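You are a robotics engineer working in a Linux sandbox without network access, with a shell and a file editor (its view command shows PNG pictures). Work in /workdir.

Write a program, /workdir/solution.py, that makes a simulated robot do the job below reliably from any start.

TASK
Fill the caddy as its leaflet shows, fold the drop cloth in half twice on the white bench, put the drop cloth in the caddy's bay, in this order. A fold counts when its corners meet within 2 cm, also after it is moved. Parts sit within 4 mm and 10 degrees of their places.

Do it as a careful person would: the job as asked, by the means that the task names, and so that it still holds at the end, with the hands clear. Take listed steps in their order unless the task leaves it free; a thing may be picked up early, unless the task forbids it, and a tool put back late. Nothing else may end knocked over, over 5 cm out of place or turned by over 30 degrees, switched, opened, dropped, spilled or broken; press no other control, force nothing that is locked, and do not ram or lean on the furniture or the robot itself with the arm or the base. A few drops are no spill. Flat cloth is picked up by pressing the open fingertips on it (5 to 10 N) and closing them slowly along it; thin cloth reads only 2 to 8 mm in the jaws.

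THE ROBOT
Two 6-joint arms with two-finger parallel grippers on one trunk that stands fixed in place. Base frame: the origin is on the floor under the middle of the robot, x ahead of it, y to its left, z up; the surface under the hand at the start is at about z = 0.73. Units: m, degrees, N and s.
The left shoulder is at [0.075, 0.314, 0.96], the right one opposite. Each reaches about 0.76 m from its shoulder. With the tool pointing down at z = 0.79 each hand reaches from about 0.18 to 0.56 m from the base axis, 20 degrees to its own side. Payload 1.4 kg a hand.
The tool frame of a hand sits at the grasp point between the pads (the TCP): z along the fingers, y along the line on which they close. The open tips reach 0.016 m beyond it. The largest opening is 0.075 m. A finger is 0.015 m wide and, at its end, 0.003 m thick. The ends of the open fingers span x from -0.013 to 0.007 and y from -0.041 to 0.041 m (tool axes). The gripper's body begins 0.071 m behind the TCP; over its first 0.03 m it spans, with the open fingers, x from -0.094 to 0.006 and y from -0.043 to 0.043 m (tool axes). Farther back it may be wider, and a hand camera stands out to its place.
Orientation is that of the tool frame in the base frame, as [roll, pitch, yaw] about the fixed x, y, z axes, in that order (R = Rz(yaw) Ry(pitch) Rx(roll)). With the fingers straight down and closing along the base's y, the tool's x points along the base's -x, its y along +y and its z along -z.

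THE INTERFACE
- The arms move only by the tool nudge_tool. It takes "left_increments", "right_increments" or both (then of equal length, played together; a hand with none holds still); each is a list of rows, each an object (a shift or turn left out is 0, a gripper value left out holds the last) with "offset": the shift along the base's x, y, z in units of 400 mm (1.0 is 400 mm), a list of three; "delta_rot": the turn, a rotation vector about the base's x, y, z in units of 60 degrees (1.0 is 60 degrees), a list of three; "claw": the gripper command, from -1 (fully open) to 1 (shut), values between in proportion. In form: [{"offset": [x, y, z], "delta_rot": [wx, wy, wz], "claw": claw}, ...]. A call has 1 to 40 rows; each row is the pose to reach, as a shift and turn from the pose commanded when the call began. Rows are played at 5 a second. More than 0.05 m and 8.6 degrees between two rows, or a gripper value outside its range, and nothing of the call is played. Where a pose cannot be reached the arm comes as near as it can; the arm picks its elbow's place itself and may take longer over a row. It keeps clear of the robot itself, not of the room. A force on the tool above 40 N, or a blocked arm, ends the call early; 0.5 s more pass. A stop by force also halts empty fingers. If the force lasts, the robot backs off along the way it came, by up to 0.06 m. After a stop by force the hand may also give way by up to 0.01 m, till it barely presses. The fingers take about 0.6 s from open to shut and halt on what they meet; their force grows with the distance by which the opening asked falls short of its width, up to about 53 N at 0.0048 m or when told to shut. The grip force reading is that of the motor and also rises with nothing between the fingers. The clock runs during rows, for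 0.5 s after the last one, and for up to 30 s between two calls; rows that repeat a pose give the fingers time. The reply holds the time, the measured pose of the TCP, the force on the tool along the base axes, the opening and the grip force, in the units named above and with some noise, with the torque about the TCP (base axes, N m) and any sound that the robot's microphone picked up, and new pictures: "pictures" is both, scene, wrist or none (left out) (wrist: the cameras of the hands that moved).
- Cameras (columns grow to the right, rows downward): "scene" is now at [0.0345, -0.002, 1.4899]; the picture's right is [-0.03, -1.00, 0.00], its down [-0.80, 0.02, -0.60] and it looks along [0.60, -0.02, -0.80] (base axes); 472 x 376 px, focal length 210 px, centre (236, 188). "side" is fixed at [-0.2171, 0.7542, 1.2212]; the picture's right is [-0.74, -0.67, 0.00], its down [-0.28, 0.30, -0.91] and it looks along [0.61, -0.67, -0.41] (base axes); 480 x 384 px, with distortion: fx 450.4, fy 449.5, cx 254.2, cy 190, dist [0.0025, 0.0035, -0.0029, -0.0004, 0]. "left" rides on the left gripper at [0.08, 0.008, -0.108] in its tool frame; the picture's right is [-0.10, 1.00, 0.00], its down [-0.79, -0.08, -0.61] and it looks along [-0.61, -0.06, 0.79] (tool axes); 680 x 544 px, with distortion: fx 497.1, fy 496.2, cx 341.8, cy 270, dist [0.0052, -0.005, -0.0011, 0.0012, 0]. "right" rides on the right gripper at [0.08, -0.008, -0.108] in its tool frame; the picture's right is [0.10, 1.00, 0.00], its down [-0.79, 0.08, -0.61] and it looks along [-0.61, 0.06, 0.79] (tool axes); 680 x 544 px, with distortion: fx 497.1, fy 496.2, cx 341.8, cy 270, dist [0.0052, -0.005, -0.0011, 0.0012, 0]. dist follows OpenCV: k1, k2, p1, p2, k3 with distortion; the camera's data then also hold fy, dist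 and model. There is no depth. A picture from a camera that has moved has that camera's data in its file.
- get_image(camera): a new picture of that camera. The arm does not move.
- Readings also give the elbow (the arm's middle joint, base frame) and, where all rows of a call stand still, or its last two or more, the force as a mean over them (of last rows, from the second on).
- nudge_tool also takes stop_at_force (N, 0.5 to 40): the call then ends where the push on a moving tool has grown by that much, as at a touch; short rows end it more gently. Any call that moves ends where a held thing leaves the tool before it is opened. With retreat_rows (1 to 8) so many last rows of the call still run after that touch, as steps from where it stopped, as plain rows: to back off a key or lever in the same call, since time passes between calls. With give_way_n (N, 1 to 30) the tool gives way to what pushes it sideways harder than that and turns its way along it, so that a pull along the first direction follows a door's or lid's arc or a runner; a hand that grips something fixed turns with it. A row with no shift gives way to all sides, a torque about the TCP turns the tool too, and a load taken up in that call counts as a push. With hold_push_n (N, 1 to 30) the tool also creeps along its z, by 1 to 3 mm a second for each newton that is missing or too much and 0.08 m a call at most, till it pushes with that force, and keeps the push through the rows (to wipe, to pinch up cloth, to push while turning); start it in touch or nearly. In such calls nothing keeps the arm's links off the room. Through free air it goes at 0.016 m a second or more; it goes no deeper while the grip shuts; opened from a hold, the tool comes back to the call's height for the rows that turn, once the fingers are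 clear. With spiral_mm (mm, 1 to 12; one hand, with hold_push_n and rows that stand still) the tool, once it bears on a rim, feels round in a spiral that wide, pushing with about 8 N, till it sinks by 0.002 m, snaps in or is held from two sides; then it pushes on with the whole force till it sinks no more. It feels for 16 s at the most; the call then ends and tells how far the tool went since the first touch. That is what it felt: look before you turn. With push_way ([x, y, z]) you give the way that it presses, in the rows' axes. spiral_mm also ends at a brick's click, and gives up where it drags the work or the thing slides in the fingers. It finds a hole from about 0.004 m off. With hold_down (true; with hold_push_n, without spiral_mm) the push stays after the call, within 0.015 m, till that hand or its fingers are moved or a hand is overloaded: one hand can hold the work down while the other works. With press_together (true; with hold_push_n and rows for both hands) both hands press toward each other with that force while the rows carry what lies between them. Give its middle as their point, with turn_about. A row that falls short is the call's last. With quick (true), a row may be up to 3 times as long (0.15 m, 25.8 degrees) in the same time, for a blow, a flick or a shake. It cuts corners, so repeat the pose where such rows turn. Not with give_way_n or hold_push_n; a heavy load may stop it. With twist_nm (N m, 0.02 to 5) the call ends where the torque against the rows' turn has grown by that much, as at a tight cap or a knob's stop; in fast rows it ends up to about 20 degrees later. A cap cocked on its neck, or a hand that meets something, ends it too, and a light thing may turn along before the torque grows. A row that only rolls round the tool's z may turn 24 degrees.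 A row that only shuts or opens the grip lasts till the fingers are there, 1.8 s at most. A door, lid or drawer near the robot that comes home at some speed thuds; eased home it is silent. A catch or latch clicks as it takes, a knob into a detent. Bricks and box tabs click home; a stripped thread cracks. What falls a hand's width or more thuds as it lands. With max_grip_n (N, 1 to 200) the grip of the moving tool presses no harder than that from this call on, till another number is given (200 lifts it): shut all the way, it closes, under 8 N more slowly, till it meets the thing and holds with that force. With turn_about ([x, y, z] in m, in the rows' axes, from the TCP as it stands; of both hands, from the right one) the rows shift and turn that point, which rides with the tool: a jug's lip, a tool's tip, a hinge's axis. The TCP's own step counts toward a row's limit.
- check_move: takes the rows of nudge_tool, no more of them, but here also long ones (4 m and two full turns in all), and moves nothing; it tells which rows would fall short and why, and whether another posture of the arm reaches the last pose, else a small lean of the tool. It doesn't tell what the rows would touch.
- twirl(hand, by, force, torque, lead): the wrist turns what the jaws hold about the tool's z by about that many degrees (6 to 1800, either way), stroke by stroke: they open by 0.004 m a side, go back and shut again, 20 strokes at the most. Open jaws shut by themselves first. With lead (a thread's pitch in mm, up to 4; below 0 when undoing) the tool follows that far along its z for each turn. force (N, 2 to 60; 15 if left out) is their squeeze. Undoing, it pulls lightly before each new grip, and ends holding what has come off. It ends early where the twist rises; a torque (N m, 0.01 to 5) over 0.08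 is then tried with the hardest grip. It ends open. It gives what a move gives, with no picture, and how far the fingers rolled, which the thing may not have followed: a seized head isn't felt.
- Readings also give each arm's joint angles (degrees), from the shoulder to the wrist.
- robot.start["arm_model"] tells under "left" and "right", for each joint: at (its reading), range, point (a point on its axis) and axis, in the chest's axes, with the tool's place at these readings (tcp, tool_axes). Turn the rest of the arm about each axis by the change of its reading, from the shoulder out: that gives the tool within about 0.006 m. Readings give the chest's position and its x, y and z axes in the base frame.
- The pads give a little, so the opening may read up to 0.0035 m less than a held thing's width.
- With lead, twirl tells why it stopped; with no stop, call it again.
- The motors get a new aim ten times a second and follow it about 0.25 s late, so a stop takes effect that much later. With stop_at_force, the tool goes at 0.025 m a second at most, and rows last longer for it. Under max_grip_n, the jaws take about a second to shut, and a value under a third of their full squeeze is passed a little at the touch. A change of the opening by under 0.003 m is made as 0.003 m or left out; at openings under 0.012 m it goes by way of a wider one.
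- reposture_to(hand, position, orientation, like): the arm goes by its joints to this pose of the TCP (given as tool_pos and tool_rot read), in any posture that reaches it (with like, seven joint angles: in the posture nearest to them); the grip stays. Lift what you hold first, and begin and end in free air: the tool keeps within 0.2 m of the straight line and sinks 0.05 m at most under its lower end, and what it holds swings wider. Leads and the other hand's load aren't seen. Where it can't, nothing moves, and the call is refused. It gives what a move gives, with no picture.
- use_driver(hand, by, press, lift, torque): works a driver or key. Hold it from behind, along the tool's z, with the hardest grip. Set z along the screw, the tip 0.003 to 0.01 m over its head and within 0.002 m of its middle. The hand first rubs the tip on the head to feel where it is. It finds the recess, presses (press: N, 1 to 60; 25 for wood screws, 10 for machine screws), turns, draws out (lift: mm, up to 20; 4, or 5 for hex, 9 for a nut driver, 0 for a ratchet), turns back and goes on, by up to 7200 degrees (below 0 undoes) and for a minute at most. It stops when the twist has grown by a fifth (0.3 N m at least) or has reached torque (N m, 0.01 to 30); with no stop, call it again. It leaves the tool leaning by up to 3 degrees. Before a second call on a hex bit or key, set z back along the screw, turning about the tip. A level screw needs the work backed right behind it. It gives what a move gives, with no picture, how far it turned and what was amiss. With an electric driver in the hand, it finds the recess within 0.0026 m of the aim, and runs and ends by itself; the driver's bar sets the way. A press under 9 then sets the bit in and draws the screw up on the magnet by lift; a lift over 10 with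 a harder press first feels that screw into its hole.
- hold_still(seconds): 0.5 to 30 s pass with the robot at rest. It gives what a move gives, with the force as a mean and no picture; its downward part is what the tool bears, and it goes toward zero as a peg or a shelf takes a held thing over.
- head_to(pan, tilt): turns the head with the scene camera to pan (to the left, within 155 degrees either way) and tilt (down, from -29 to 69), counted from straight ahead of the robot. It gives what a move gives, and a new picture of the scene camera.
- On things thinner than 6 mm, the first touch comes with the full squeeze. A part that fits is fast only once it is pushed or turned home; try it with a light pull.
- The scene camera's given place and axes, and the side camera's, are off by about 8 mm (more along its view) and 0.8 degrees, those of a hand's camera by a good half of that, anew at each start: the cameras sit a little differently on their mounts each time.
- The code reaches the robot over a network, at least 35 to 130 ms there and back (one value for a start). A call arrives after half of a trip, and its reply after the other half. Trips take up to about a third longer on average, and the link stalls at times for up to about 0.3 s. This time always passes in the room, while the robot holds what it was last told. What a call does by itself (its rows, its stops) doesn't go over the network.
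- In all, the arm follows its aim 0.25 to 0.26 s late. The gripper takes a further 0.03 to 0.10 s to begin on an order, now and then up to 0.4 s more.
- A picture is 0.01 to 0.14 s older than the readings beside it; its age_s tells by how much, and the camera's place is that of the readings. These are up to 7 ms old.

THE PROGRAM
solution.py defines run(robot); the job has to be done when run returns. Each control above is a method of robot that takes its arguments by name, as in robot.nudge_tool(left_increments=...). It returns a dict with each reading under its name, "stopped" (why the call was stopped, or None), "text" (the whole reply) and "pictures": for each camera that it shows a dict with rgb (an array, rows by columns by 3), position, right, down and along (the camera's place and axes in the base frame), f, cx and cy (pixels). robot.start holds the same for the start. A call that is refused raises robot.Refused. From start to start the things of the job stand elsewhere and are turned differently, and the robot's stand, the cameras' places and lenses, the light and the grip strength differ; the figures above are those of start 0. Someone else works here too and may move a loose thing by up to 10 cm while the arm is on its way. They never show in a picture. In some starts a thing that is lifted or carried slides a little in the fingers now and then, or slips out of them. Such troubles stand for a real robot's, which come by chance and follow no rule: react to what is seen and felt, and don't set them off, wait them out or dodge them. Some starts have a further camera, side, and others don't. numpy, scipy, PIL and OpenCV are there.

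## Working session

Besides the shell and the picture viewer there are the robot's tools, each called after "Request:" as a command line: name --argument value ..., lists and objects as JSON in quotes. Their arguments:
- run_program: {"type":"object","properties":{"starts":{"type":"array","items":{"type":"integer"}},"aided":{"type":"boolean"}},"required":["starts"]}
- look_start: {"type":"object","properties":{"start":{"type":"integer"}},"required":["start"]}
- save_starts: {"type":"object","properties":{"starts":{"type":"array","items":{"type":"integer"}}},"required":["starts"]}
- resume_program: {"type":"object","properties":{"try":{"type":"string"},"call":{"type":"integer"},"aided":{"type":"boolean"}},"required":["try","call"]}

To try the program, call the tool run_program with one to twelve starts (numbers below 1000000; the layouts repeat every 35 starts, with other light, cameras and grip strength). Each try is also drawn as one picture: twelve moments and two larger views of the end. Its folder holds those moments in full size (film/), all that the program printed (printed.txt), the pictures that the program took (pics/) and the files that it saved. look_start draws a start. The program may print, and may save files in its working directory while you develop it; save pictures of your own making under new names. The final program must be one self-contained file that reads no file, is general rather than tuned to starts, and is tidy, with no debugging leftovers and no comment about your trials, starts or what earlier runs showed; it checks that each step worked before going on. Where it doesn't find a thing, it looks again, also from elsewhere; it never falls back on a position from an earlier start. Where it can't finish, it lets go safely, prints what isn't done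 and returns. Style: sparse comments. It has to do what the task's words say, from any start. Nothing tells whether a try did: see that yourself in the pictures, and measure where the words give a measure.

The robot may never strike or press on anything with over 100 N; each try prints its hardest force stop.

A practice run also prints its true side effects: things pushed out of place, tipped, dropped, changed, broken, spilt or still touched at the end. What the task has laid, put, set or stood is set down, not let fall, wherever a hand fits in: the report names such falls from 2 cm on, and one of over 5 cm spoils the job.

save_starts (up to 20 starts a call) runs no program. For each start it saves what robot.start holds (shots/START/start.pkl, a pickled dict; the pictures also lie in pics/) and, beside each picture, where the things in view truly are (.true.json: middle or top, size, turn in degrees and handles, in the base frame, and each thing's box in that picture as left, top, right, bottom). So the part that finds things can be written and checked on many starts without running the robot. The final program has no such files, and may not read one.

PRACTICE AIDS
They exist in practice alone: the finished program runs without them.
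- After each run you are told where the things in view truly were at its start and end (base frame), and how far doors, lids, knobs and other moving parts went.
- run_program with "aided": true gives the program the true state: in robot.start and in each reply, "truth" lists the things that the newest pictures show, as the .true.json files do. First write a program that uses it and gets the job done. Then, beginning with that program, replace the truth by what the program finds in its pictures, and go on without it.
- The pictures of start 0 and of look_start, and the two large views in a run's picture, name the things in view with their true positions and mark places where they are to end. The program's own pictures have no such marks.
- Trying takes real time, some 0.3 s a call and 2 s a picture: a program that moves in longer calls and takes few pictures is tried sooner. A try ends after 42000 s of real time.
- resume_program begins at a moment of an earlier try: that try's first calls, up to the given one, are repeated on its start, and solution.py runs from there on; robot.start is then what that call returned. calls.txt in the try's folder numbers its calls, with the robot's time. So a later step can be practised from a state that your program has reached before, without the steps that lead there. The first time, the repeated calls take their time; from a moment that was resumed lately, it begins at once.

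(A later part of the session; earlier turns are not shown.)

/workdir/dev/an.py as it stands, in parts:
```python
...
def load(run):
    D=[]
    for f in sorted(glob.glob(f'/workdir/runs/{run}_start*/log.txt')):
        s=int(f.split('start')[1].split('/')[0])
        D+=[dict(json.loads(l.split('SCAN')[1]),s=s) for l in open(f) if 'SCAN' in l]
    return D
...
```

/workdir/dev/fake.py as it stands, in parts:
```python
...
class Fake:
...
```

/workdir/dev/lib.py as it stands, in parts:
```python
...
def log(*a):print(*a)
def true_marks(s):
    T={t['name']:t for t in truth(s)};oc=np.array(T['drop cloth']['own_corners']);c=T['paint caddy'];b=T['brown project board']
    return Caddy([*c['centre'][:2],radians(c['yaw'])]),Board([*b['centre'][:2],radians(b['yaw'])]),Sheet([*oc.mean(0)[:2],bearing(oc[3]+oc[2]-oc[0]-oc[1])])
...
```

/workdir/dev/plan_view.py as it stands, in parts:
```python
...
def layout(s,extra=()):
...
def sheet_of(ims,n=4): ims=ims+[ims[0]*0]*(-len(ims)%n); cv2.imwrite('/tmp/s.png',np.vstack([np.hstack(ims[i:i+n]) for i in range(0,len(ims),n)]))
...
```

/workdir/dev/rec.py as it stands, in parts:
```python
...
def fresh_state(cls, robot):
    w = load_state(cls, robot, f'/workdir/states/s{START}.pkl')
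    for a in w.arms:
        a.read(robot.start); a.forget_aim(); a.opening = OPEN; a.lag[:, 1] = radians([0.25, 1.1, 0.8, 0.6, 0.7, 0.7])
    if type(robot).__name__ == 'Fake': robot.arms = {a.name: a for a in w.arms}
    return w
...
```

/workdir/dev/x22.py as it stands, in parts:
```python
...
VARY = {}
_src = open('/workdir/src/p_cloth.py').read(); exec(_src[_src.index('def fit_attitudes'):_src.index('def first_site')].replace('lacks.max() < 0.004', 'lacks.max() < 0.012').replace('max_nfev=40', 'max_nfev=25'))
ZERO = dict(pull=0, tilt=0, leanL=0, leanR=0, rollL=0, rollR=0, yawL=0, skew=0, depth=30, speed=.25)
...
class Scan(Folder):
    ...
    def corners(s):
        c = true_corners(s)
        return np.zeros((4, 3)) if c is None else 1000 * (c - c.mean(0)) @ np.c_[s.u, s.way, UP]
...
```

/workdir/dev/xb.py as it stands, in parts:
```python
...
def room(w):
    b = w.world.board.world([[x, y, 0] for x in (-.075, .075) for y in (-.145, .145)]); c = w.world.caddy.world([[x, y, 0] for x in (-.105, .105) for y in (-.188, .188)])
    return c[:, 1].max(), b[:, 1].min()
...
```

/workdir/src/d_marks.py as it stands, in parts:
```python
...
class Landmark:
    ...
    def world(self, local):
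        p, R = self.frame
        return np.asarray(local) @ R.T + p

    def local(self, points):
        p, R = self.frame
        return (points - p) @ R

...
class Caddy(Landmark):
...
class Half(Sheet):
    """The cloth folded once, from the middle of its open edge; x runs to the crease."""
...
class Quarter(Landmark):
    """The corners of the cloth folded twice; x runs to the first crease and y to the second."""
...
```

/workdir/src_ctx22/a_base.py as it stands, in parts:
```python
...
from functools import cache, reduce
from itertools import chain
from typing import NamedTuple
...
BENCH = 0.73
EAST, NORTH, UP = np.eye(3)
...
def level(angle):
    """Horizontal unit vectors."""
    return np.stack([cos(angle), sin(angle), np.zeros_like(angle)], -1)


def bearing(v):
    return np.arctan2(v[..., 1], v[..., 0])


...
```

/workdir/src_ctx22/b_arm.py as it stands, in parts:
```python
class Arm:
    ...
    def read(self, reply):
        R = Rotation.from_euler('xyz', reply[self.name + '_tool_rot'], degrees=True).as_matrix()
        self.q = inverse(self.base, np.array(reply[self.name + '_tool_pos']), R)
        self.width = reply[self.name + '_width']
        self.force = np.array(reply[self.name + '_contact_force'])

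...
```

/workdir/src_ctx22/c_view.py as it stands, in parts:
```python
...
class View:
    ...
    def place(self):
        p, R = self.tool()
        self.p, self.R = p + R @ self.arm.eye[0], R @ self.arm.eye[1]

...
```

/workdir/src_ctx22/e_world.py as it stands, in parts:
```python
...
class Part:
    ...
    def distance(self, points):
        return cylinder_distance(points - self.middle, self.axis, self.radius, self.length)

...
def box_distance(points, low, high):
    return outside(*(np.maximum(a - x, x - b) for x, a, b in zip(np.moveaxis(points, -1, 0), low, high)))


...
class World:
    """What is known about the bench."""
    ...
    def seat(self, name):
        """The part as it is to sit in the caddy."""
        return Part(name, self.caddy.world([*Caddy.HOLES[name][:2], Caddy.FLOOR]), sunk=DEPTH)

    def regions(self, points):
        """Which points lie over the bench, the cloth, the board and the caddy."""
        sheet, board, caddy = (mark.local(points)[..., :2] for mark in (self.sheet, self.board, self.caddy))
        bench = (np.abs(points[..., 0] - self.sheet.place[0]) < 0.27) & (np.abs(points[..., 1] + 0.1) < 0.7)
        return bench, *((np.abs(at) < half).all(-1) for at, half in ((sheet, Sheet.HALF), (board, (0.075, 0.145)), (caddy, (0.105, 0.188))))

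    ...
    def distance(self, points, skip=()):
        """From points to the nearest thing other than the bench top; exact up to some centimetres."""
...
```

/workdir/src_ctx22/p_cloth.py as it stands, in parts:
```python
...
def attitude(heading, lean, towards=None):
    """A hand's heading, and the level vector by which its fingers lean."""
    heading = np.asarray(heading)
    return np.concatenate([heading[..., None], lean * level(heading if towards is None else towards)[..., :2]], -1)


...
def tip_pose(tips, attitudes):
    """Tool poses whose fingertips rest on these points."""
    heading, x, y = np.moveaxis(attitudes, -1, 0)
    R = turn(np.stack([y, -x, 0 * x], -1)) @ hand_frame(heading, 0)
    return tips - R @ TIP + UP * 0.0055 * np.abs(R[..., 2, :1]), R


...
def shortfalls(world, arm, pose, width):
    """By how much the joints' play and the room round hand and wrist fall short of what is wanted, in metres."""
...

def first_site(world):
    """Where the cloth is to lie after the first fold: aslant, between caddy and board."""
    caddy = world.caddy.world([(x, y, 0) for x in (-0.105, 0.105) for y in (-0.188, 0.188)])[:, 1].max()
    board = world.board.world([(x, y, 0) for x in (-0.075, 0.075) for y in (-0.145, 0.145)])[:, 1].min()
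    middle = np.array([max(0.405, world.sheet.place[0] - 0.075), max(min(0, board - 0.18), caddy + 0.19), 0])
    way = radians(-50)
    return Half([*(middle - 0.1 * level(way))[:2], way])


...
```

```bash
cd /workdir && cat dev/dryc.py && cat dev/plan_view.py | head -40 && ls shots | tr '\n' ' ' && ls shots/3 shots/3/pics && python - <<'E'
import json,glob
f=glob.glob('/workdir/shots/3/pics/*scene*.true.json')[0]
d=json.load(open(f)); d=d if isinstance(d,list) else d.get('things',d)
for x in d: print({k:v for k,v in x.items() if k in('name','centre','top','turn','turn_deg','yaw','size')})
print(d[0].keys())
E
```

```text
# dry run of a cloth driver with an ideal robot: dryc.py driver start...
exec(open('/workdir/dev/lib.py').read());exec(open('/workdir/dev/fake.py').read());exec(open('/workdir/dev/rec.py').read())
class Recorder:
    def __new__(c,r):return r
exec(open(f'/workdir/dev/{sys.argv[1]}.py').read())
Arm.learn=lambda *a:None
find_cloth=lambda g,*a:(g,1.)
find_landmark=lambda g,v,r:(g,1.)
fingertips_on=lambda *a:None
_t=Fake.nudge_tool
def _n(s,**k):
    r=_t(s,**k)
    for h in('left','right'):r[h+'_width']=s.r[h+'_width']=max(.0045,r[h+'_width'])
    return r
Fake.nudge_tool=_n
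Worker.picture=lambda s,a:None
def log(*a):
    s=' '.join(map(str,a))
    if os.environ.get('V') or any(k in s for k in ('Trac','real','lean got','bay cost')) or ('GAPS' in s and 'GAPS 0.000' not in s):print(s[-900:] if 'Trac' in s else s[:150])
def note(*a):pass
for START in map(int,sys.argv[2:]):
    print('--',START);run(Fake(START))
exec(open('/workdir/dev/lib.py').read())
K=520
def px(p): p=np.asarray(p); return np.stack([(.62-p[...,1])*K*.62,(.78-p[...,0])*K*.62],-1).astype(np.int32)
def layout(s,extra=()):
    c,b,sh=true_marks(s); im=np.full((int(.7*K*.62),int(1.28*K*.62),3),255,np.uint8)
    box=lambda m,x0,x1,y0,y1:px(m.world([[x0,y0,0],[x1,y0,0],[x1,y1,0],[x0,y1,0]]))
    e=sh.place[0]-.24; cv2.line(im,px([e,.62]),px([e,-.66]),(0,0,0),1); cv2.line(im,px([.167,.405]),px([.167,-.405]),(0,0,255),1)
    cv2.polylines(im,[box(sh,-.199,.199,-.147,.147)],True,(200,150,100),1); cv2.fillPoly(im,[box(b,-.075,.075,-.145,.145)],(150,190,220)); cv2.fillPoly(im,[box(b,-.067,.067,.09,.12)],(60,100,150))
    cv2.polylines(im,[box(c,-.105,.105,-.078,.188)],True,(0,100,0),2); cv2.fillPoly(im,[box(c,-.105,.105,-.188,-.078)],(150,220,150))
    for n,h in Caddy.HOLES.items(): cv2.circle(im,px(c.world([*h[:2],0])),3,(0,0,200) if isinstance(n,int) else (90,90,90),-1)
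    for y in(-.3,.3): cv2.circle(im,px([.06,y]),int(.49*K*.62),(220,220,220),1)
    for pts,col in extra: cv2.polylines(im,[px(pts)],True,col,1)
    cv2.putText(im,str(s),(4,16),0,.6,(0,0,0),2); cv2.rectangle(im,(0,0),(im.shape[1]-1,im.shape[0]-1),(128,128,128)); return im
def sheet_of(ims,n=4): ims=ims+[ims[0]*0]*(-len(ims)%n); cv2.imwrite('/tmp/s.png',np.vstack([np.hstack(ims[i:i+n]) for i in range(0,len(ims),n)]))
if __name__=='__main__': sheet_of([layout(s) for s in range(20)])
0 1 10 11 12 13 14 15 16 17 18 19 2 3 4 5 6 7 8 9 shots/3:
pics
start.pkl

shots/3/pics:
000_left.json
000_left.png
000_left.true.json
000_right.json
000_right.png
000_right.true.json
000_scene.json
000_scene.png
000_scene.true.json
000_side.json
000_side.png
000_side.true.json
{'name': 'paint caddy', 'centre': [0.483, -0.323, 0.748], 'size': [0.21, 0.376, 0.036], 'yaw': 82.0}
{'name': 'red paint pot', 'centre': [0.518, 0.361, 0.752], 'size': [0.03, 0.03, 0.044], 'yaw': 51.0}
{'name': 'yellow paint pot', 'centre': [0.646, 0.196, 0.752], 'size': [0.03, 0.03, 0.044], 'yaw': -145.0}
{'name': 'green paint pot', 'centre': [0.62, 0.272, 0.752], 'size': [0.03, 0.03, 0.044], 'yaw': 55.0}
{'name': 'blue paint pot', 'centre': [0.488, 0.179, 0.764], 'size': [0.03, 0.03, 0.044], 'yaw': -91.0}
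{'name': 'white paint pot', 'centre': [0.393, 0.356, 0.745], 'size': [0.03, 0.03, 0.044], 'yaw': 176.0}
{'name': 'black paint pot', 'centre': [0.305, 0.362, 0.752], 'size': [0.03, 0.03, 0.044], 'yaw': -56.0}
{'name': 'stencil brush', 'centre': [0.543, 0.273, 0.791], 'size': [0.015, 0.015, 0.098], 'yaw': -94.0}
{'name': 'stencil brush', 'centre': [0.539, 0.221, 0.791], 'size': [0.015, 0.015, 0.098], 'yaw': -94.0}
{'name': 'stencil brush', 'centre': [0.535, 0.169, 0.791], 'size': [0.015, 0.015, 0.098], 'yaw': -94.0}
{'name': 'drop cloth', 'centre': [0.495, -0.02, 0.731]}
{'name': 'white bench', 'top': [0.595, -0.27, 0.73], 'size': [1.33, 0.68], 'yaw': -90.0}
{'name': "caddy's bay", 'top': [0.428, -0.316, 0.736], 'size': [0.2, 0.256], 'yaw': 82.0}
{'name': 'brown project board', 'centre': [0.434, 0.229, 0.745], 'size': [0.15, 0.29, 0.03], 'yaw': -94.0}
dict_keys(['name', 'centre', 'size', 'yaw', 'tilt', 'foot_top_z', 'box'])
```

```bash
cd /workdir && cp -r src src_ctx23 && python - <<'E'
s=open('src/p_cloth.py').read()
s=s[:s.index('def first_site')]+'''class Sites:
    """Many places on the bench, to be rated as places for the cloth."""

    def __init__(self, world, xs, ys, yaws):
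        self.world = world
        self.x, self.y, self.yaw = (a.ravel() for a in np.meshgrid(xs, ys, radians(yaws)))

    def at(self, along, across, height=0):
        return np.c_[self.x, self.y, 0 * self.x + BENCH + height] + along * level(self.yaw) + across * level(self.yaw + pi / 2)

    def clutter(self, along, across):
        """How much there is in the way of cloth that lies between these bounds."""
        ground = np.array([self.at(x, y) for x in np.linspace(*along, 9) for y in np.linspace(*across, 9)])
        _, _, board, caddy = self.world.regions(ground)
        return (6 * board.mean(0) + 20 * caddy.mean(0) + 150 * np.maximum(0, 0.012 - self.world.distance(ground + 0.03 * UP).min(0))
                + 100 * np.maximum(0, self.world.sheet.place[0] - 0.225 - ground[..., 0].min(0)))

    def strain(self, arm, tips, heading, lean, towards, width):
        """How much a hand lacks of reach and room; angles in degrees."""
        pose = tip_pose(self.at(*tips), attitude(self.yaw + radians(heading), radians(lean), self.yaw + radians(towards)))
        return 100 * np.maximum(np.max(shortfalls(self.world, arm, pose, width), 0), 0)

    def best(self, cost):
        i = cost.argmin()
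        log('   GAPS SITE %.3f %.3f %.0f cost %.2f' % (self.x[i], self.y[i], np.degrees(self.yaw[i]), cost[i]))  #D
        return self.x[i], self.y[i], self.yaw[i]


def first_site(world, left, right):
    """Where the cloth is to lie after the first fold: aslant between caddy and board, handy for both arms."""
    sites = Sites(world, np.arange(0.3, 0.43, 0.015), np.arange(0, 0.25, 0.015), np.arange(-80, -39, 5))
    clutter = sites.clutter((-0.045, 0.2), (-0.155, 0.155))
    board = world.board.local(np.array([sites.at(x, y) for x in np.linspace(-0.04, 0.2, 9) for y in (-0.15, 0.15)]))
    cost = clutter + 60 * np.maximum(0, 0.01 - box_distance(board, (-0.075, -0.145, -1), (0.075, 0.145, 1)).min(0))
    cost += sites.strain(left, (-0.035, 0.129, 0.18), -90, 20, -40, 0) + sites.strain(right, (-0.035, -0.129, 0.18), 90, 23, 140, 0)
    cost += np.min([sites.strain(left, (0.185, 0.129, 0.009), -90, lean, -45, 0) + lean / 60 for lean in (0, 10, 20, 30)], 0)
    cost += sites.strain(left, (0.017, 0, 0.002), 0, 27, 0, 0.04)
    cost += np.min([sites.strain(right, (0.178, 0, 0.003), 180, lean, 180, 0.04) + (26 - lean) / 30 for lean in (26, 16, 6)], 0)
    return Half(sites.best(cost + 2 * np.abs(sites.yaw - radians(-50)) + 5 * np.abs(sites.x - 0.345) + 3 * np.abs(sites.y - 0.1)))


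def second_site(world, right):
    """Where the cloth is to lie after the second fold, so that the right hand gets at its crease and its corners."""
    sites = Sites(world, np.arange(0.31, 0.38, 0.015), np.arange(-0.105, 0.12, 0.015), np.arange(-45, 1, 7.5))
    cost = sites.clutter((-0.01, 0.21), (-0.05, 0.155))
    cost += np.min([sites.strain(right, (0.168, 0.128, 0.009), heading, lean, 60, 0) + lean / 40 + (180 - heading) / 60
                    for heading in (165, 145, 125) for lean in (0, 15, 30, 40)], 0)
    cost += np.maximum(sites.strain(right, (0.03, 0.02, 0.016), 35, 42, 35, 0.07), sites.strain(right, (0, 0, 0.04), 35, 42, 35, 0.07))
    return Quarter(sites.best(cost + 2 * np.abs(sites.yaw - radians(-10)) + 10 * np.abs(sites.x - 0.34) + 10 * np.maximum(0, -0.05 - sites.y)))
'''
open('src/p_cloth.py','w').write(s)
E
cat > dev/t_sites.py <<'E'
exec(open('/workdir/dev/plan_view.py').read().split("if __name__")[0]); exec(open('/workdir/dev/fake.py').read()); exec(open('/workdir/dev/rec.py').read())
ims=[]
for s in range(20):
    START=s if os.path.exists(f'/workdir/states/s{s}.pkl') and s not in (0,4,6,9) else 1
    w=fresh_state(Folder,Fake(START)); w.world=World(*true_marks(s),w.arms)
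    w.world.parts={n:w.world.seat(n) for n in Caddy.HOLES}
    print(s,end=''); t=time.time(); h=first_site(w.world,*w.arms); t=time.time()-t; print('%.1f'%t,end=''); q=second_site(w.world,w.right)
    R=lambda m,x0,x1,y0,y1:m.world([[x0,y0,0],[x1,y0,0],[x1,y1,0],[x0,y1,0]])
    ims.append(layout(s,[(R(h,0,.199,-.147,.147),(0,0,255)),(R(h,-.04,0,-.147,.147),(150,150,255)),(R(q,0,.199,0,.147),(255,0,0))]))
sheet_of(ims)
E
OMP_NUM_THREADS=1 python dev/t_sites.py | paste - - ; cat dev/lib.py | head -30
```

```text
01.010.720.731.041.251.160.970.981.491.4101.2111.2121.4131.7141.3151.1161.2171.7181.6191.4	
import sys,glob,pickle,json,os,time
sys.path[:0]=['/workdir']
from tile import tile
for _f in sorted(glob.glob('/workdir/src/*.py')): exec(compile(open(_f).read(),_f,'exec'))
np.set_printoptions(precision=4,suppress=True,linewidth=170)
def bgr(a): return np.ascontiguousarray(np.clip(a,0,255).astype(np.uint8)[...,::-1])
def shot(s): return pickle.load(open(f'/workdir/shots/{s}/start.pkl','rb'))
def truth(s): return json.load(open(f'/workdir/shots/{s%35}/pics/000_scene.true.json'))['things']
def dots(v,uv,col=(255,0,255),r=1,k=1):
    for u in np.reshape(uv,(-1,2)):
        if np.abs(u).max()<5000: cv2.circle(v,(int(((u[0]+.5)*k-.5)*16),int(((u[1]+.5)*k-.5)*16)),int(16*r),col,-1,cv2.LINE_AA,4)
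def rect(view,o,ex,ey,nx,ny):
    i,j=np.meshgrid(np.arange(nx),np.arange(ny))
    v,s=view.sample(view.project(np.asarray(o)+i[...,None]*np.asarray(ex)+j[...,None]*np.asarray(ey)));return v,s
def calls(run,pics=True):
    d=glob.glob(f'/workdir/runs/{run}')[0];out=[]
    with open(d+'/calls.pkl','rb') as f:
        while True:
            try:out.append(pickle.load(f))
            except (EOFError,pickle.UnpicklingError):break
    return out
def decode(r):
    r=dict(r)
    if r.get('pictures'):r['pictures']={c:{**p,'rgb':cv2.imdecode(p['rgb'],1)} for c,p in r['pictures'].items()}
    return r
class EndOfLog(BaseException):pass
class Replay:
    class Refused(Exception):pass
    def __init__(s,run):s.c=calls(run);s.start=decode(s.c[0][2]);s.n=0;s.truth={};s._truth(s.start)
    def _truth(s,r):
```

View /tmp/s.png

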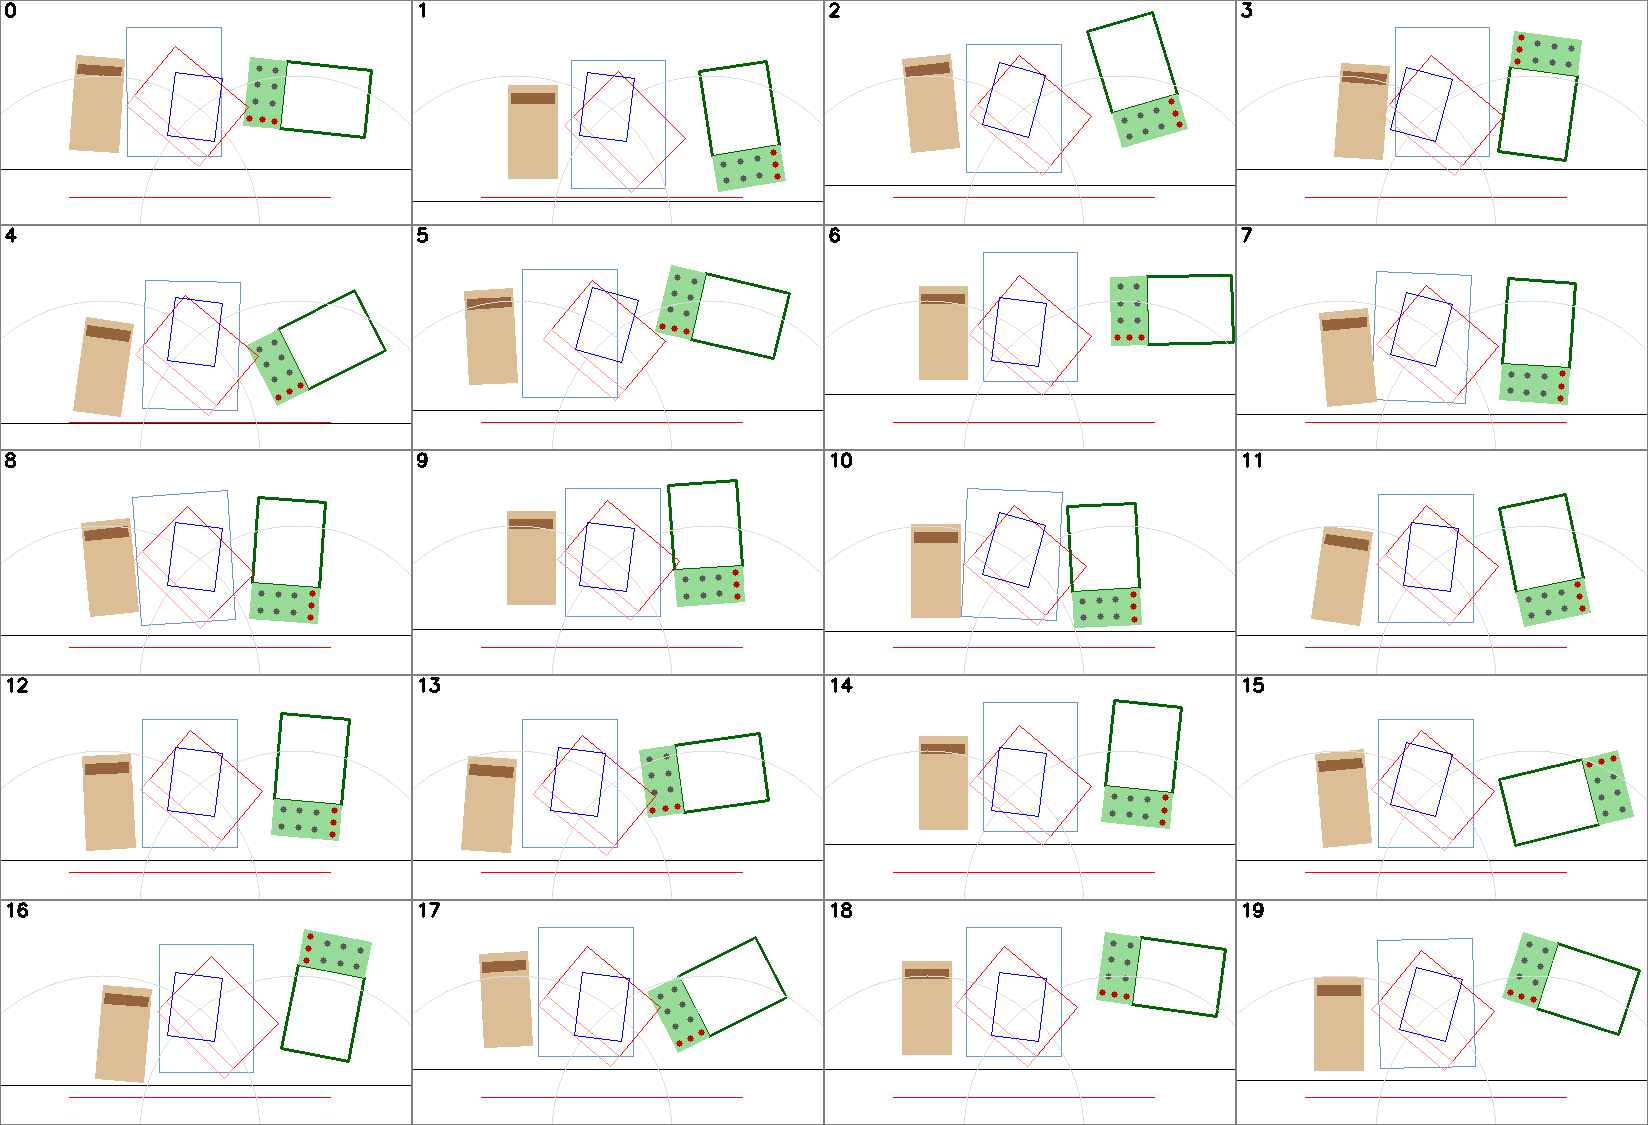

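```bash
cd /workdir && cat > /tmp/t.py <<'E'
exec(open('/workdir/dev/plan_view.py').read().split("if __name__")[0]); exec(open('/workdir/dev/fake.py').read()); exec(open('/workdir/dev/rec.py').read())
np.set_printoptions(precision=2)
for s in (10,13):
    START=s; w=fresh_state(Folder,Fake(START)); w.world=world=World(*true_marks(s),w.arms); left,right=w.arms
    w.world.parts={n:w.world.seat(n) for n in Caddy.HOLES}
    sites = Sites(world, np.arange(0.3, 0.43, 0.015), np.arange(0, 0.28, 0.015), np.arange(-90, -39, 5))
    board = world.board.local(np.array([sites.at(x, y) for x in np.linspace(-0.04, 0.2, 9) for y in (-0.15, 0.15)]))
    T=np.array([sites.clutter((-0.045, 0.2), (-0.155, 0.155)), 60 * np.maximum(0, 0.01 - box_distance(board, (-0.075, -0.145, -1), (0.075, 0.145, 1)).min(0)),
      sites.strain(left, (-0.035, 0.129, 0.18), -90, 20, -40, 0), sites.strain(right, (-0.035, -0.129, 0.18), 90, 23, 140, 0),
      np.min([sites.strain(left, (0.185, 0.129, 0.009), -90, lean, -20, 0) + lean / 60 for lean in (0, 10, 20, 30,40)], 0),
      sites.strain(left, (0.017, 0, 0.002), 0, 27, 0, 0.04),np.min([sites.strain(right, (0.178, 0, 0.003), 180, lean, 180, 0.04) + (26 - lean) / 30 for lean in (26, 16, 6)], 0)])
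    for yaw in np.unique(sites.yaw):
        c=T.sum(0)+5*T[0]+5*T[1]+1000*(sites.yaw!=yaw); i=c.argmin(); print(s,'%.0f %.3f %.3f'%(np.degrees(yaw),sites.x[i],sites.y[i]),T[:,i])
E
OMP_NUM_THREADS=1 python /tmp/t.py
```

```text
10 -90 0.390 0.090 [0.   0.   9.94 0.   5.22 0.   0.  ]
10 -85 0.390 0.075 [0.   0.   8.88 0.   4.91 0.   0.  ]
10 -80 0.405 0.090 [0.   0.   8.56 0.   4.67 0.   0.  ]
10 -75 0.405 0.105 [0.   0.   8.15 0.   4.28 0.   0.  ]
10 -70 0.405 0.105 [0.07 0.35 7.38 0.   3.65 0.   0.  ]
10 -65 0.390 0.090 [1.34 0.1  6.14 0.   2.63 0.   0.  ]
10 -60 0.390 0.075 [2.15 0.   4.91 0.   1.77 0.   0.  ]
10 -55 0.420 0.060 [2.79 0.   3.84 0.   1.23 0.   0.1 ]
10 -50 0.405 0.045 [2.14 0.   2.45 0.   0.5  0.   0.46]
10 -45 0.420 0.045 [2.56 0.   1.63 0.   0.5  0.   0.67]
10 -40 0.375 0.045 [3.29 0.   0.29 0.   0.33 0.   0.77]
13 -90 0.405 0.150 [ 0.    0.   11.43  0.    5.93  0.    0.71]
13 -85 0.390 0.120 [ 0.    0.   10.01  0.    5.55  0.    0.35]
13 -80 0.390 0.120 [0.   0.   9.27 0.   5.29 0.   0.33]
13 -75 0.390 0.120 [0.   0.   8.53 0.   4.66 0.   0.33]
13 -70 0.390 0.135 [0.   0.   8.13 0.   4.28 0.   0.33]
13 -65 0.390 0.150 [0.   0.   7.74 0.   3.91 0.   0.33]
13 -60 0.375 0.150 [0.12 0.   6.93 0.   2.76 0.   0.33]
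13 -55 0.375 0.165 [0.   0.   6.56 0.   2.44 0.   0.  ]
13 -50 0.375 0.150 [0.73 0.   5.31 0.   1.6  0.   0.33]
13 -45 0.360 0.150 [0.75 0.   4.45 0.   0.92 0.   0.67]
13 -40 0.345 0.150 [1.23 0.   3.56 0.   0.   0.   0.67]
```

```bash
cd /workdir && python - <<'E'
s=open('src/p_cloth.py').read()
a=s.index('    def strain'); b=s.index('    def best')
s=s[:a]+'''    def strain(self, arm, spot, heading, lean, towards, width, give=0):
        """How much a hand lacks of reach and room. It may lean outwards by up to give, at a price; angles in degrees."""
        tips, costs = self.at(*spot), []
        wish = attitude(self.yaw + radians(heading), radians(lean), self.yaw + radians(towards))
        for more in range(0, give + 1, 15):
            pose = tip_pose(tips, wish + attitude(0 * self.yaw, radians(more), bearing(tips - arm.base)))
            costs.append(100 * np.maximum(np.max(shortfalls(self.world, arm, pose, width), 0), 0) + more / 30)
        return np.min(costs, 0)

'''+s[b:]
a=s.index('def first_site'); b=s.index('def second_site')
s=s[:a]+'''def first_site(world, left, right):
    """Where the cloth is to lie after the first fold: aslant between caddy and board, handy for both arms."""
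    sites = Sites(world, np.arange(0.33, 0.43, 0.015), np.arange(0.04, 0.22, 0.01), np.arange(-80, -44, 5))
    sides = world.board.local(np.array([sites.at(x, y) for x in np.linspace(-0.035, 0.2, 9) for y in (-0.15, 0.15)]))
    cost = 2 * sites.clutter((-0.04, 0.2), (-0.152, 0.152))
    cost += 150 * np.maximum(0, 0.01 - box_distance(sides, (-0.075, -0.145, -1), (0.075, 0.145, 1)).min(0))
    cost += sites.strain(left, (-0.035, 0.129, 0.18), -90, 20, -40, 0, 45) + sites.strain(right, (-0.035, -0.129, 0.18), 90, 23, 140, 0)
    cost += sites.strain(left, (0.185, 0.129, 0.009), -90, 10, -90, 0, 45) + sites.strain(right, (0.185, -0.129, 0.009), 90, 20, 120, 0)
    cost += sites.strain(left, (0.017, 0, 0.002), 0, 27, 0, 0.04) + sites.strain(right, (0.178, 0, 0.003), 180, 20, 180, 0.04, 15)
    return Half(sites.best(cost + np.abs(sites.yaw - radians(-50)) + 5 * np.abs(sites.x - 0.345)))


'''+s[b:]
open('src/p_cloth.py','w').write(s)
E
sed -i 's/^ims=\[\]/ims=[]; log=lambda *a:print(*a,end=" ")/; s/print(s,end=..)/print("\\n",s,end="")/' dev/t_sites.py; OMP_NUM_THREADS=1 python dev/t_sites.py | tr -s ' '
```

```text
 0 GAPS SITE 0.405 0.100 -45 cost 9.15 1.3 GAPS SITE 0.340 -0.045 -7 cost 1.05 
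 1 GAPS SITE 0.330 0.040 -50 cost 2.68 1.0 GAPS SITE 0.340 -0.045 -7 cost 1.05 
 2 GAPS SITE 0.360 0.070 -45 cost 2.87 1.0 GAPS SITE 0.355 -0.015 -15 cost 0.95 
 3 GAPS SITE 0.405 0.050 -45 cost 10.75 1.1 GAPS SITE 0.340 0.000 -15 cost 0.82 
 4 GAPS SITE 0.330 0.070 -45 cost 5.77 1.1 GAPS SITE 0.340 -0.045 -7 cost 1.05 
 5 GAPS SITE 0.360 0.070 -45 cost 5.34 1.3 GAPS SITE 0.355 -0.030 -15 cost 0.95 
 6 GAPS SITE 0.420 0.040 -50 cost 4.08 0.8 GAPS SITE 0.340 -0.045 -7 cost 1.05 
 7 GAPS SITE 0.345 0.060 -45 cost 2.63 0.8 GAPS SITE 0.340 0.000 -15 cost 1.01 
 8 GAPS SITE 0.375 0.070 -45 cost 7.47 0.9 GAPS SITE 0.340 -0.045 -7 cost 1.05 
 9 GAPS SITE 0.390 0.060 -60 cost 7.23 1.0 GAPS SITE 0.340 -0.045 -7 cost 1.05 
 10 GAPS SITE 0.375 0.040 -45 cost 7.51 0.9 GAPS SITE 0.355 -0.015 -15 cost 0.95 
 11 GAPS SITE 0.360 0.050 -45 cost 2.36 0.9 GAPS SITE 0.340 -0.045 -7 cost 1.05 
 12 GAPS SITE 0.360 0.040 -45 cost 2.88 0.9 GAPS SITE 0.340 -0.045 -7 cost 1.05 
 13 GAPS SITE 0.360 0.160 -45 cost 8.22 1.4 GAPS SITE 0.340 0.045 -7 cost 1.09 
 14 GAPS SITE 0.420 0.040 -50 cost 4.08 0.9 GAPS SITE 0.340 -0.045 -7 cost 1.05 
 15 GAPS SITE 0.360 0.060 -45 cost 1.95 0.8 GAPS SITE 0.340 0.000 -15 cost 0.95 
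 16 GAPS SITE 0.420 0.040 -55 cost 3.64 0.9 GAPS SITE 0.340 -0.045 -7 cost 1.05 
 17 GAPS SITE 0.405 0.120 -45 cost 7.65 1.0 GAPS SITE 0.340 -0.030 -7 cost 1.05 
 18 GAPS SITE 0.405 0.070 -45 cost 4.21 1.0 GAPS SITE 0.340 -0.045 -7 cost 1.05 
 19 GAPS SITE 0.375 0.060 -45 cost 2.77 1.0 GAPS SITE 0.340 -0.030 -15 cost 0.80 
```

View /tmp/s.png

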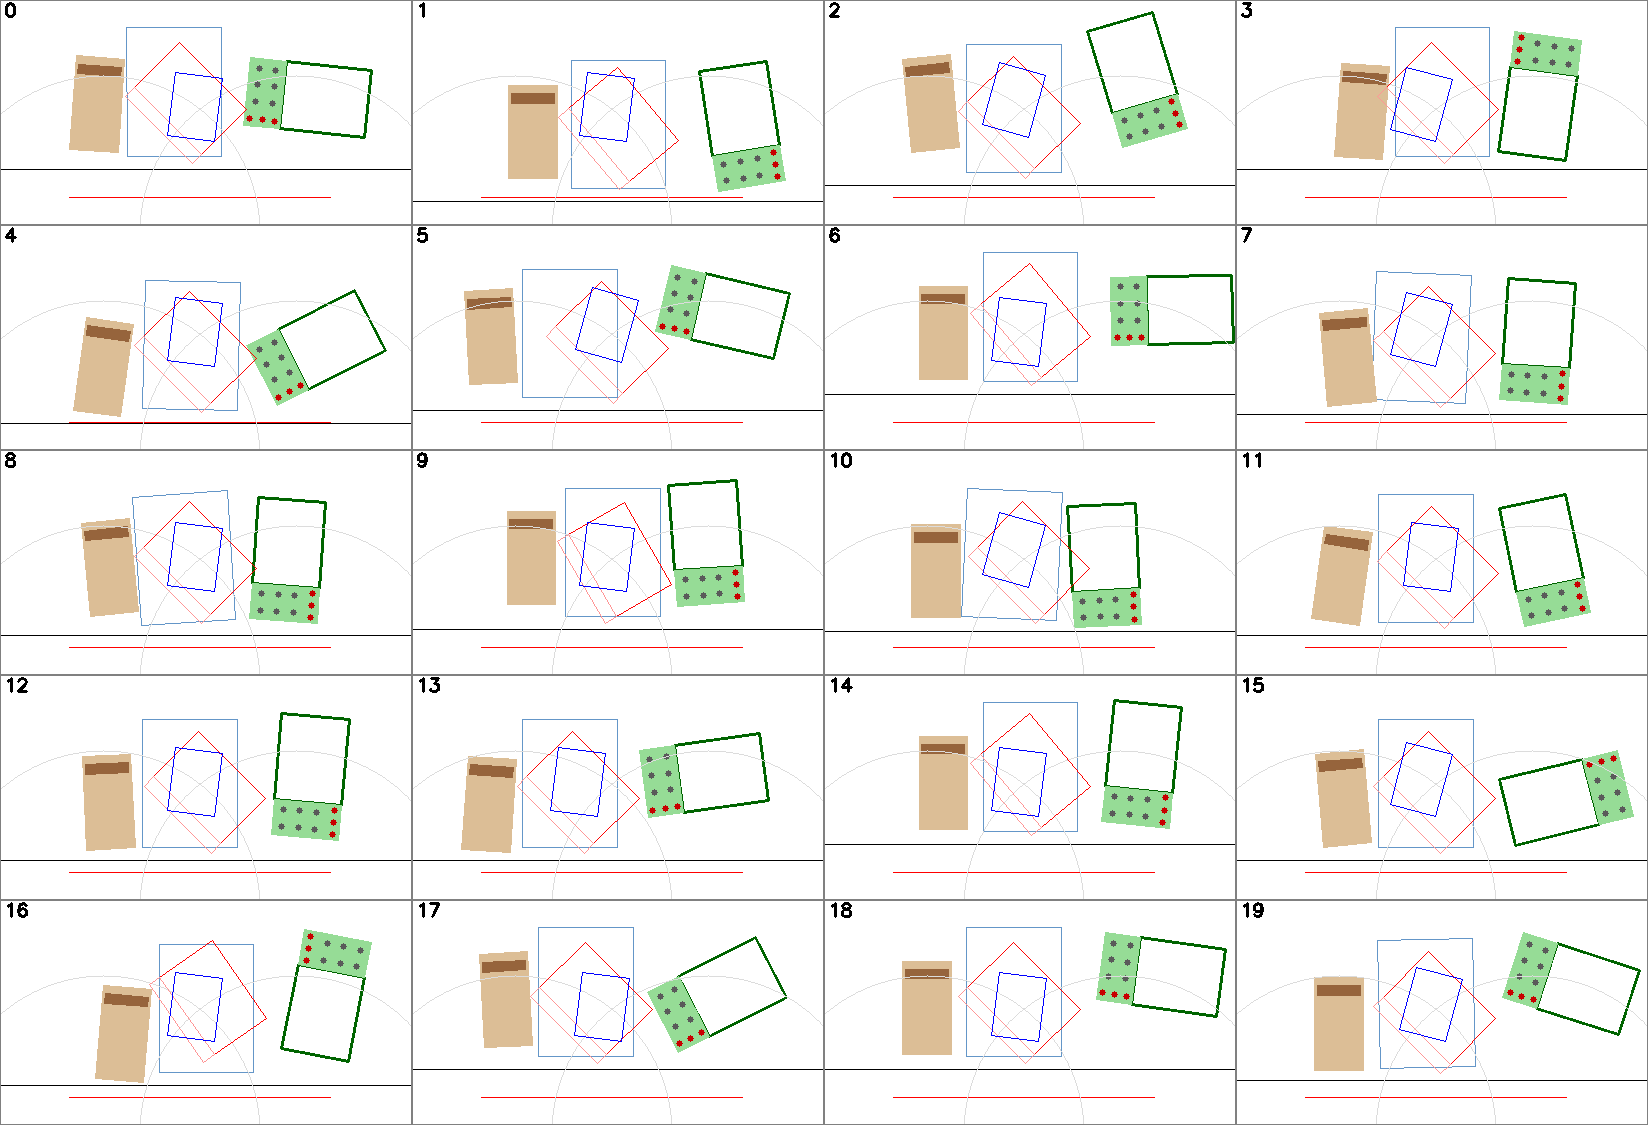

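```bash
cd /workdir && python - <<'E'
s=open('src/p_cloth.py').read()
a=s.index('    def strain'); b=s.index('    def best')
s=s[:a]+'''    def strain(self, arm, spot, heading, lean, towards, width, twists=(0,), leans=(0,)):
        """How much a hand lacks of reach and room; at a price it may twist, and lean outwards. Angles in degrees."""
        tips, costs = self.at(*spot), []
        wish = attitude(self.yaw + radians(heading), radians(lean), self.yaw + radians(towards))
        for twist, more in product(twists, leans):
            pose = tip_pose(tips, wish + attitude(0 * self.yaw + radians(twist), radians(more), bearing(tips - arm.base)))
            costs.append(100 * np.maximum(np.max(shortfalls(self.world, arm, pose, width), 0), 0) + (abs(twist) + more) / 30)
        return np.min(costs, 0)

    def off_board(self, along, across):
        """By how much a rectangle's sides come too near to the board."""
        sides = self.world.board.local(np.array([self.at(x, y) for x in np.linspace(*along, 9) for y in across]))
        return np.maximum(0, 0.01 - box_distance(sides, (-0.075, -0.145, -1), (0.075, 0.145, 1)).min(0))

'''+s[b:]
a=s.index('def first_site'); b=s.index('def second_site')
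s=s[:a]+'''def first_site(world, left, right):
    """Where the cloth is to lie after the first fold: aslant between caddy and board, handy for both arms."""
    sites = Sites(world, np.arange(0.33, 0.43, 0.015), np.arange(0.04, 0.22, 0.01), np.arange(-75, -44, 5))
    sides, give = (-0.15, 0.15), ((0, 15, 30), (0, 15, 30, 45))
    cost = 2 * sites.clutter((-0.03, 0.2), sides) + 200 * sites.off_board((0, 0.2), sides) + 60 * sites.off_board((-0.04, 0), sides)
    cost += sites.strain(left, (-0.035, 0.129, 0.18), -90, 20, -40, 0, *give) + sites.strain(left, (0.185, 0.129, 0.009), -90, 10, -90, 0, *give)
    cost += sites.strain(right, (-0.035, -0.129, 0.18), 90, 23, 140, 0) + sites.strain(right, (0.185, -0.129, 0.009), 90, 20, 120, 0)
    cost += sites.strain(left, (0.017, 0, 0.002), 0, 27, 0, 0.04) + sites.strain(right, (0.178, 0, 0.003), 180, 20, 180, 0.04, leans=(0, 15))
    return Half(sites.best(cost + np.abs(sites.yaw - radians(-50)) + 5 * np.abs(sites.x - 0.345)))


'''+s[b:]
open('src/p_cloth.py','w').write(s)
s=open('src/a_base.py').read().replace('from itertools import chain','from itertools import chain, product'); open('src/a_base.py','w').write(s)
E
OMP_NUM_THREADS=1 python dev/t_sites.py | tr -s ' ' | sed 's/GAPS SITE//g' | paste - -; grep -n "TOP" src/d_marks.py | head -5
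```

```text
	 0  0.420 0.120 -50 cost 5.34 2.4  0.340 -0.045 -7 cost 1.05 
 1  0.330 0.040 -55 cost 1.16 2.0  0.340 -0.045 -7 cost 1.05 	 2  0.360 0.070 -45 cost 1.40 1.7  0.355 -0.015 -15 cost 0.95 
 3  0.420 0.060 -70 cost 5.32 1.4  0.340 0.000 -15 cost 0.82 	 4  0.345 0.080 -65 cost 2.35 1.7  0.340 -0.045 -7 cost 1.05 
 5  0.360 0.130 -50 cost 2.08 1.8  0.355 -0.030 -15 cost 0.95 	 6  0.405 0.040 -50 cost 2.06 1.4  0.340 -0.045 -7 cost 1.05 
 7  0.345 0.060 -50 cost 1.01 2.1  0.340 0.000 -15 cost 1.01 	 8  0.375 0.100 -60 cost 3.35 2.1  0.340 -0.045 -7 cost 1.05 
 9  0.390 0.060 -65 cost 2.99 1.4  0.340 -0.045 -7 cost 1.05 	 10  0.390 0.100 -70 cost 4.63 1.6  0.355 -0.015 -15 cost 0.95 
 11  0.360 0.060 -50 cost 1.08 1.4  0.340 -0.045 -7 cost 1.05 	 12  0.360 0.070 -50 cost 1.16 1.4  0.340 -0.045 -7 cost 1.05 
 13  0.360 0.170 -50 cost 2.81 1.8  0.340 0.045 -7 cost 1.09 	 14  0.405 0.040 -50 cost 2.06 1.8  0.340 -0.045 -7 cost 1.05 
 15  0.360 0.060 -50 cost 1.08 1.4  0.340 0.000 -15 cost 0.95 	 16  0.420 0.040 -55 cost 1.96 1.3  0.340 -0.045 -7 cost 1.05 
 17  0.420 0.090 -65 cost 4.10 1.7  0.340 -0.030 -7 cost 1.05 	 18  0.405 0.060 -50 cost 1.99 1.5  0.340 -0.045 -7 cost 1.05 
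 19  0.360 0.060 -45 cost 1.52 1.6  0.340 -0.030 -15 cost 0.80 	
58:    TOP, RIM, FLOOR = 0.024, 0.036, 0.006
69:                 ((0.104, -0.188, -0.078, self.TOP), (0.105, -0.078, 0.188, self.RIM), (0.1, -0.073, 0.183, self.RIM))]
76:        block = box_outline(eye, (-0.104, -0.188, 0), (0.104, -0.078, self.TOP), WHITE - 0.85 * WOOD)
82:    TOP, BLOCKS = 0.012, (-0.052, 0, 0.052)
85:        parts = box_outline(eye, (-0.075, -0.145, 0), (0.075, 0.145, self.TOP), WHITE - BROWN, 0.01)
```

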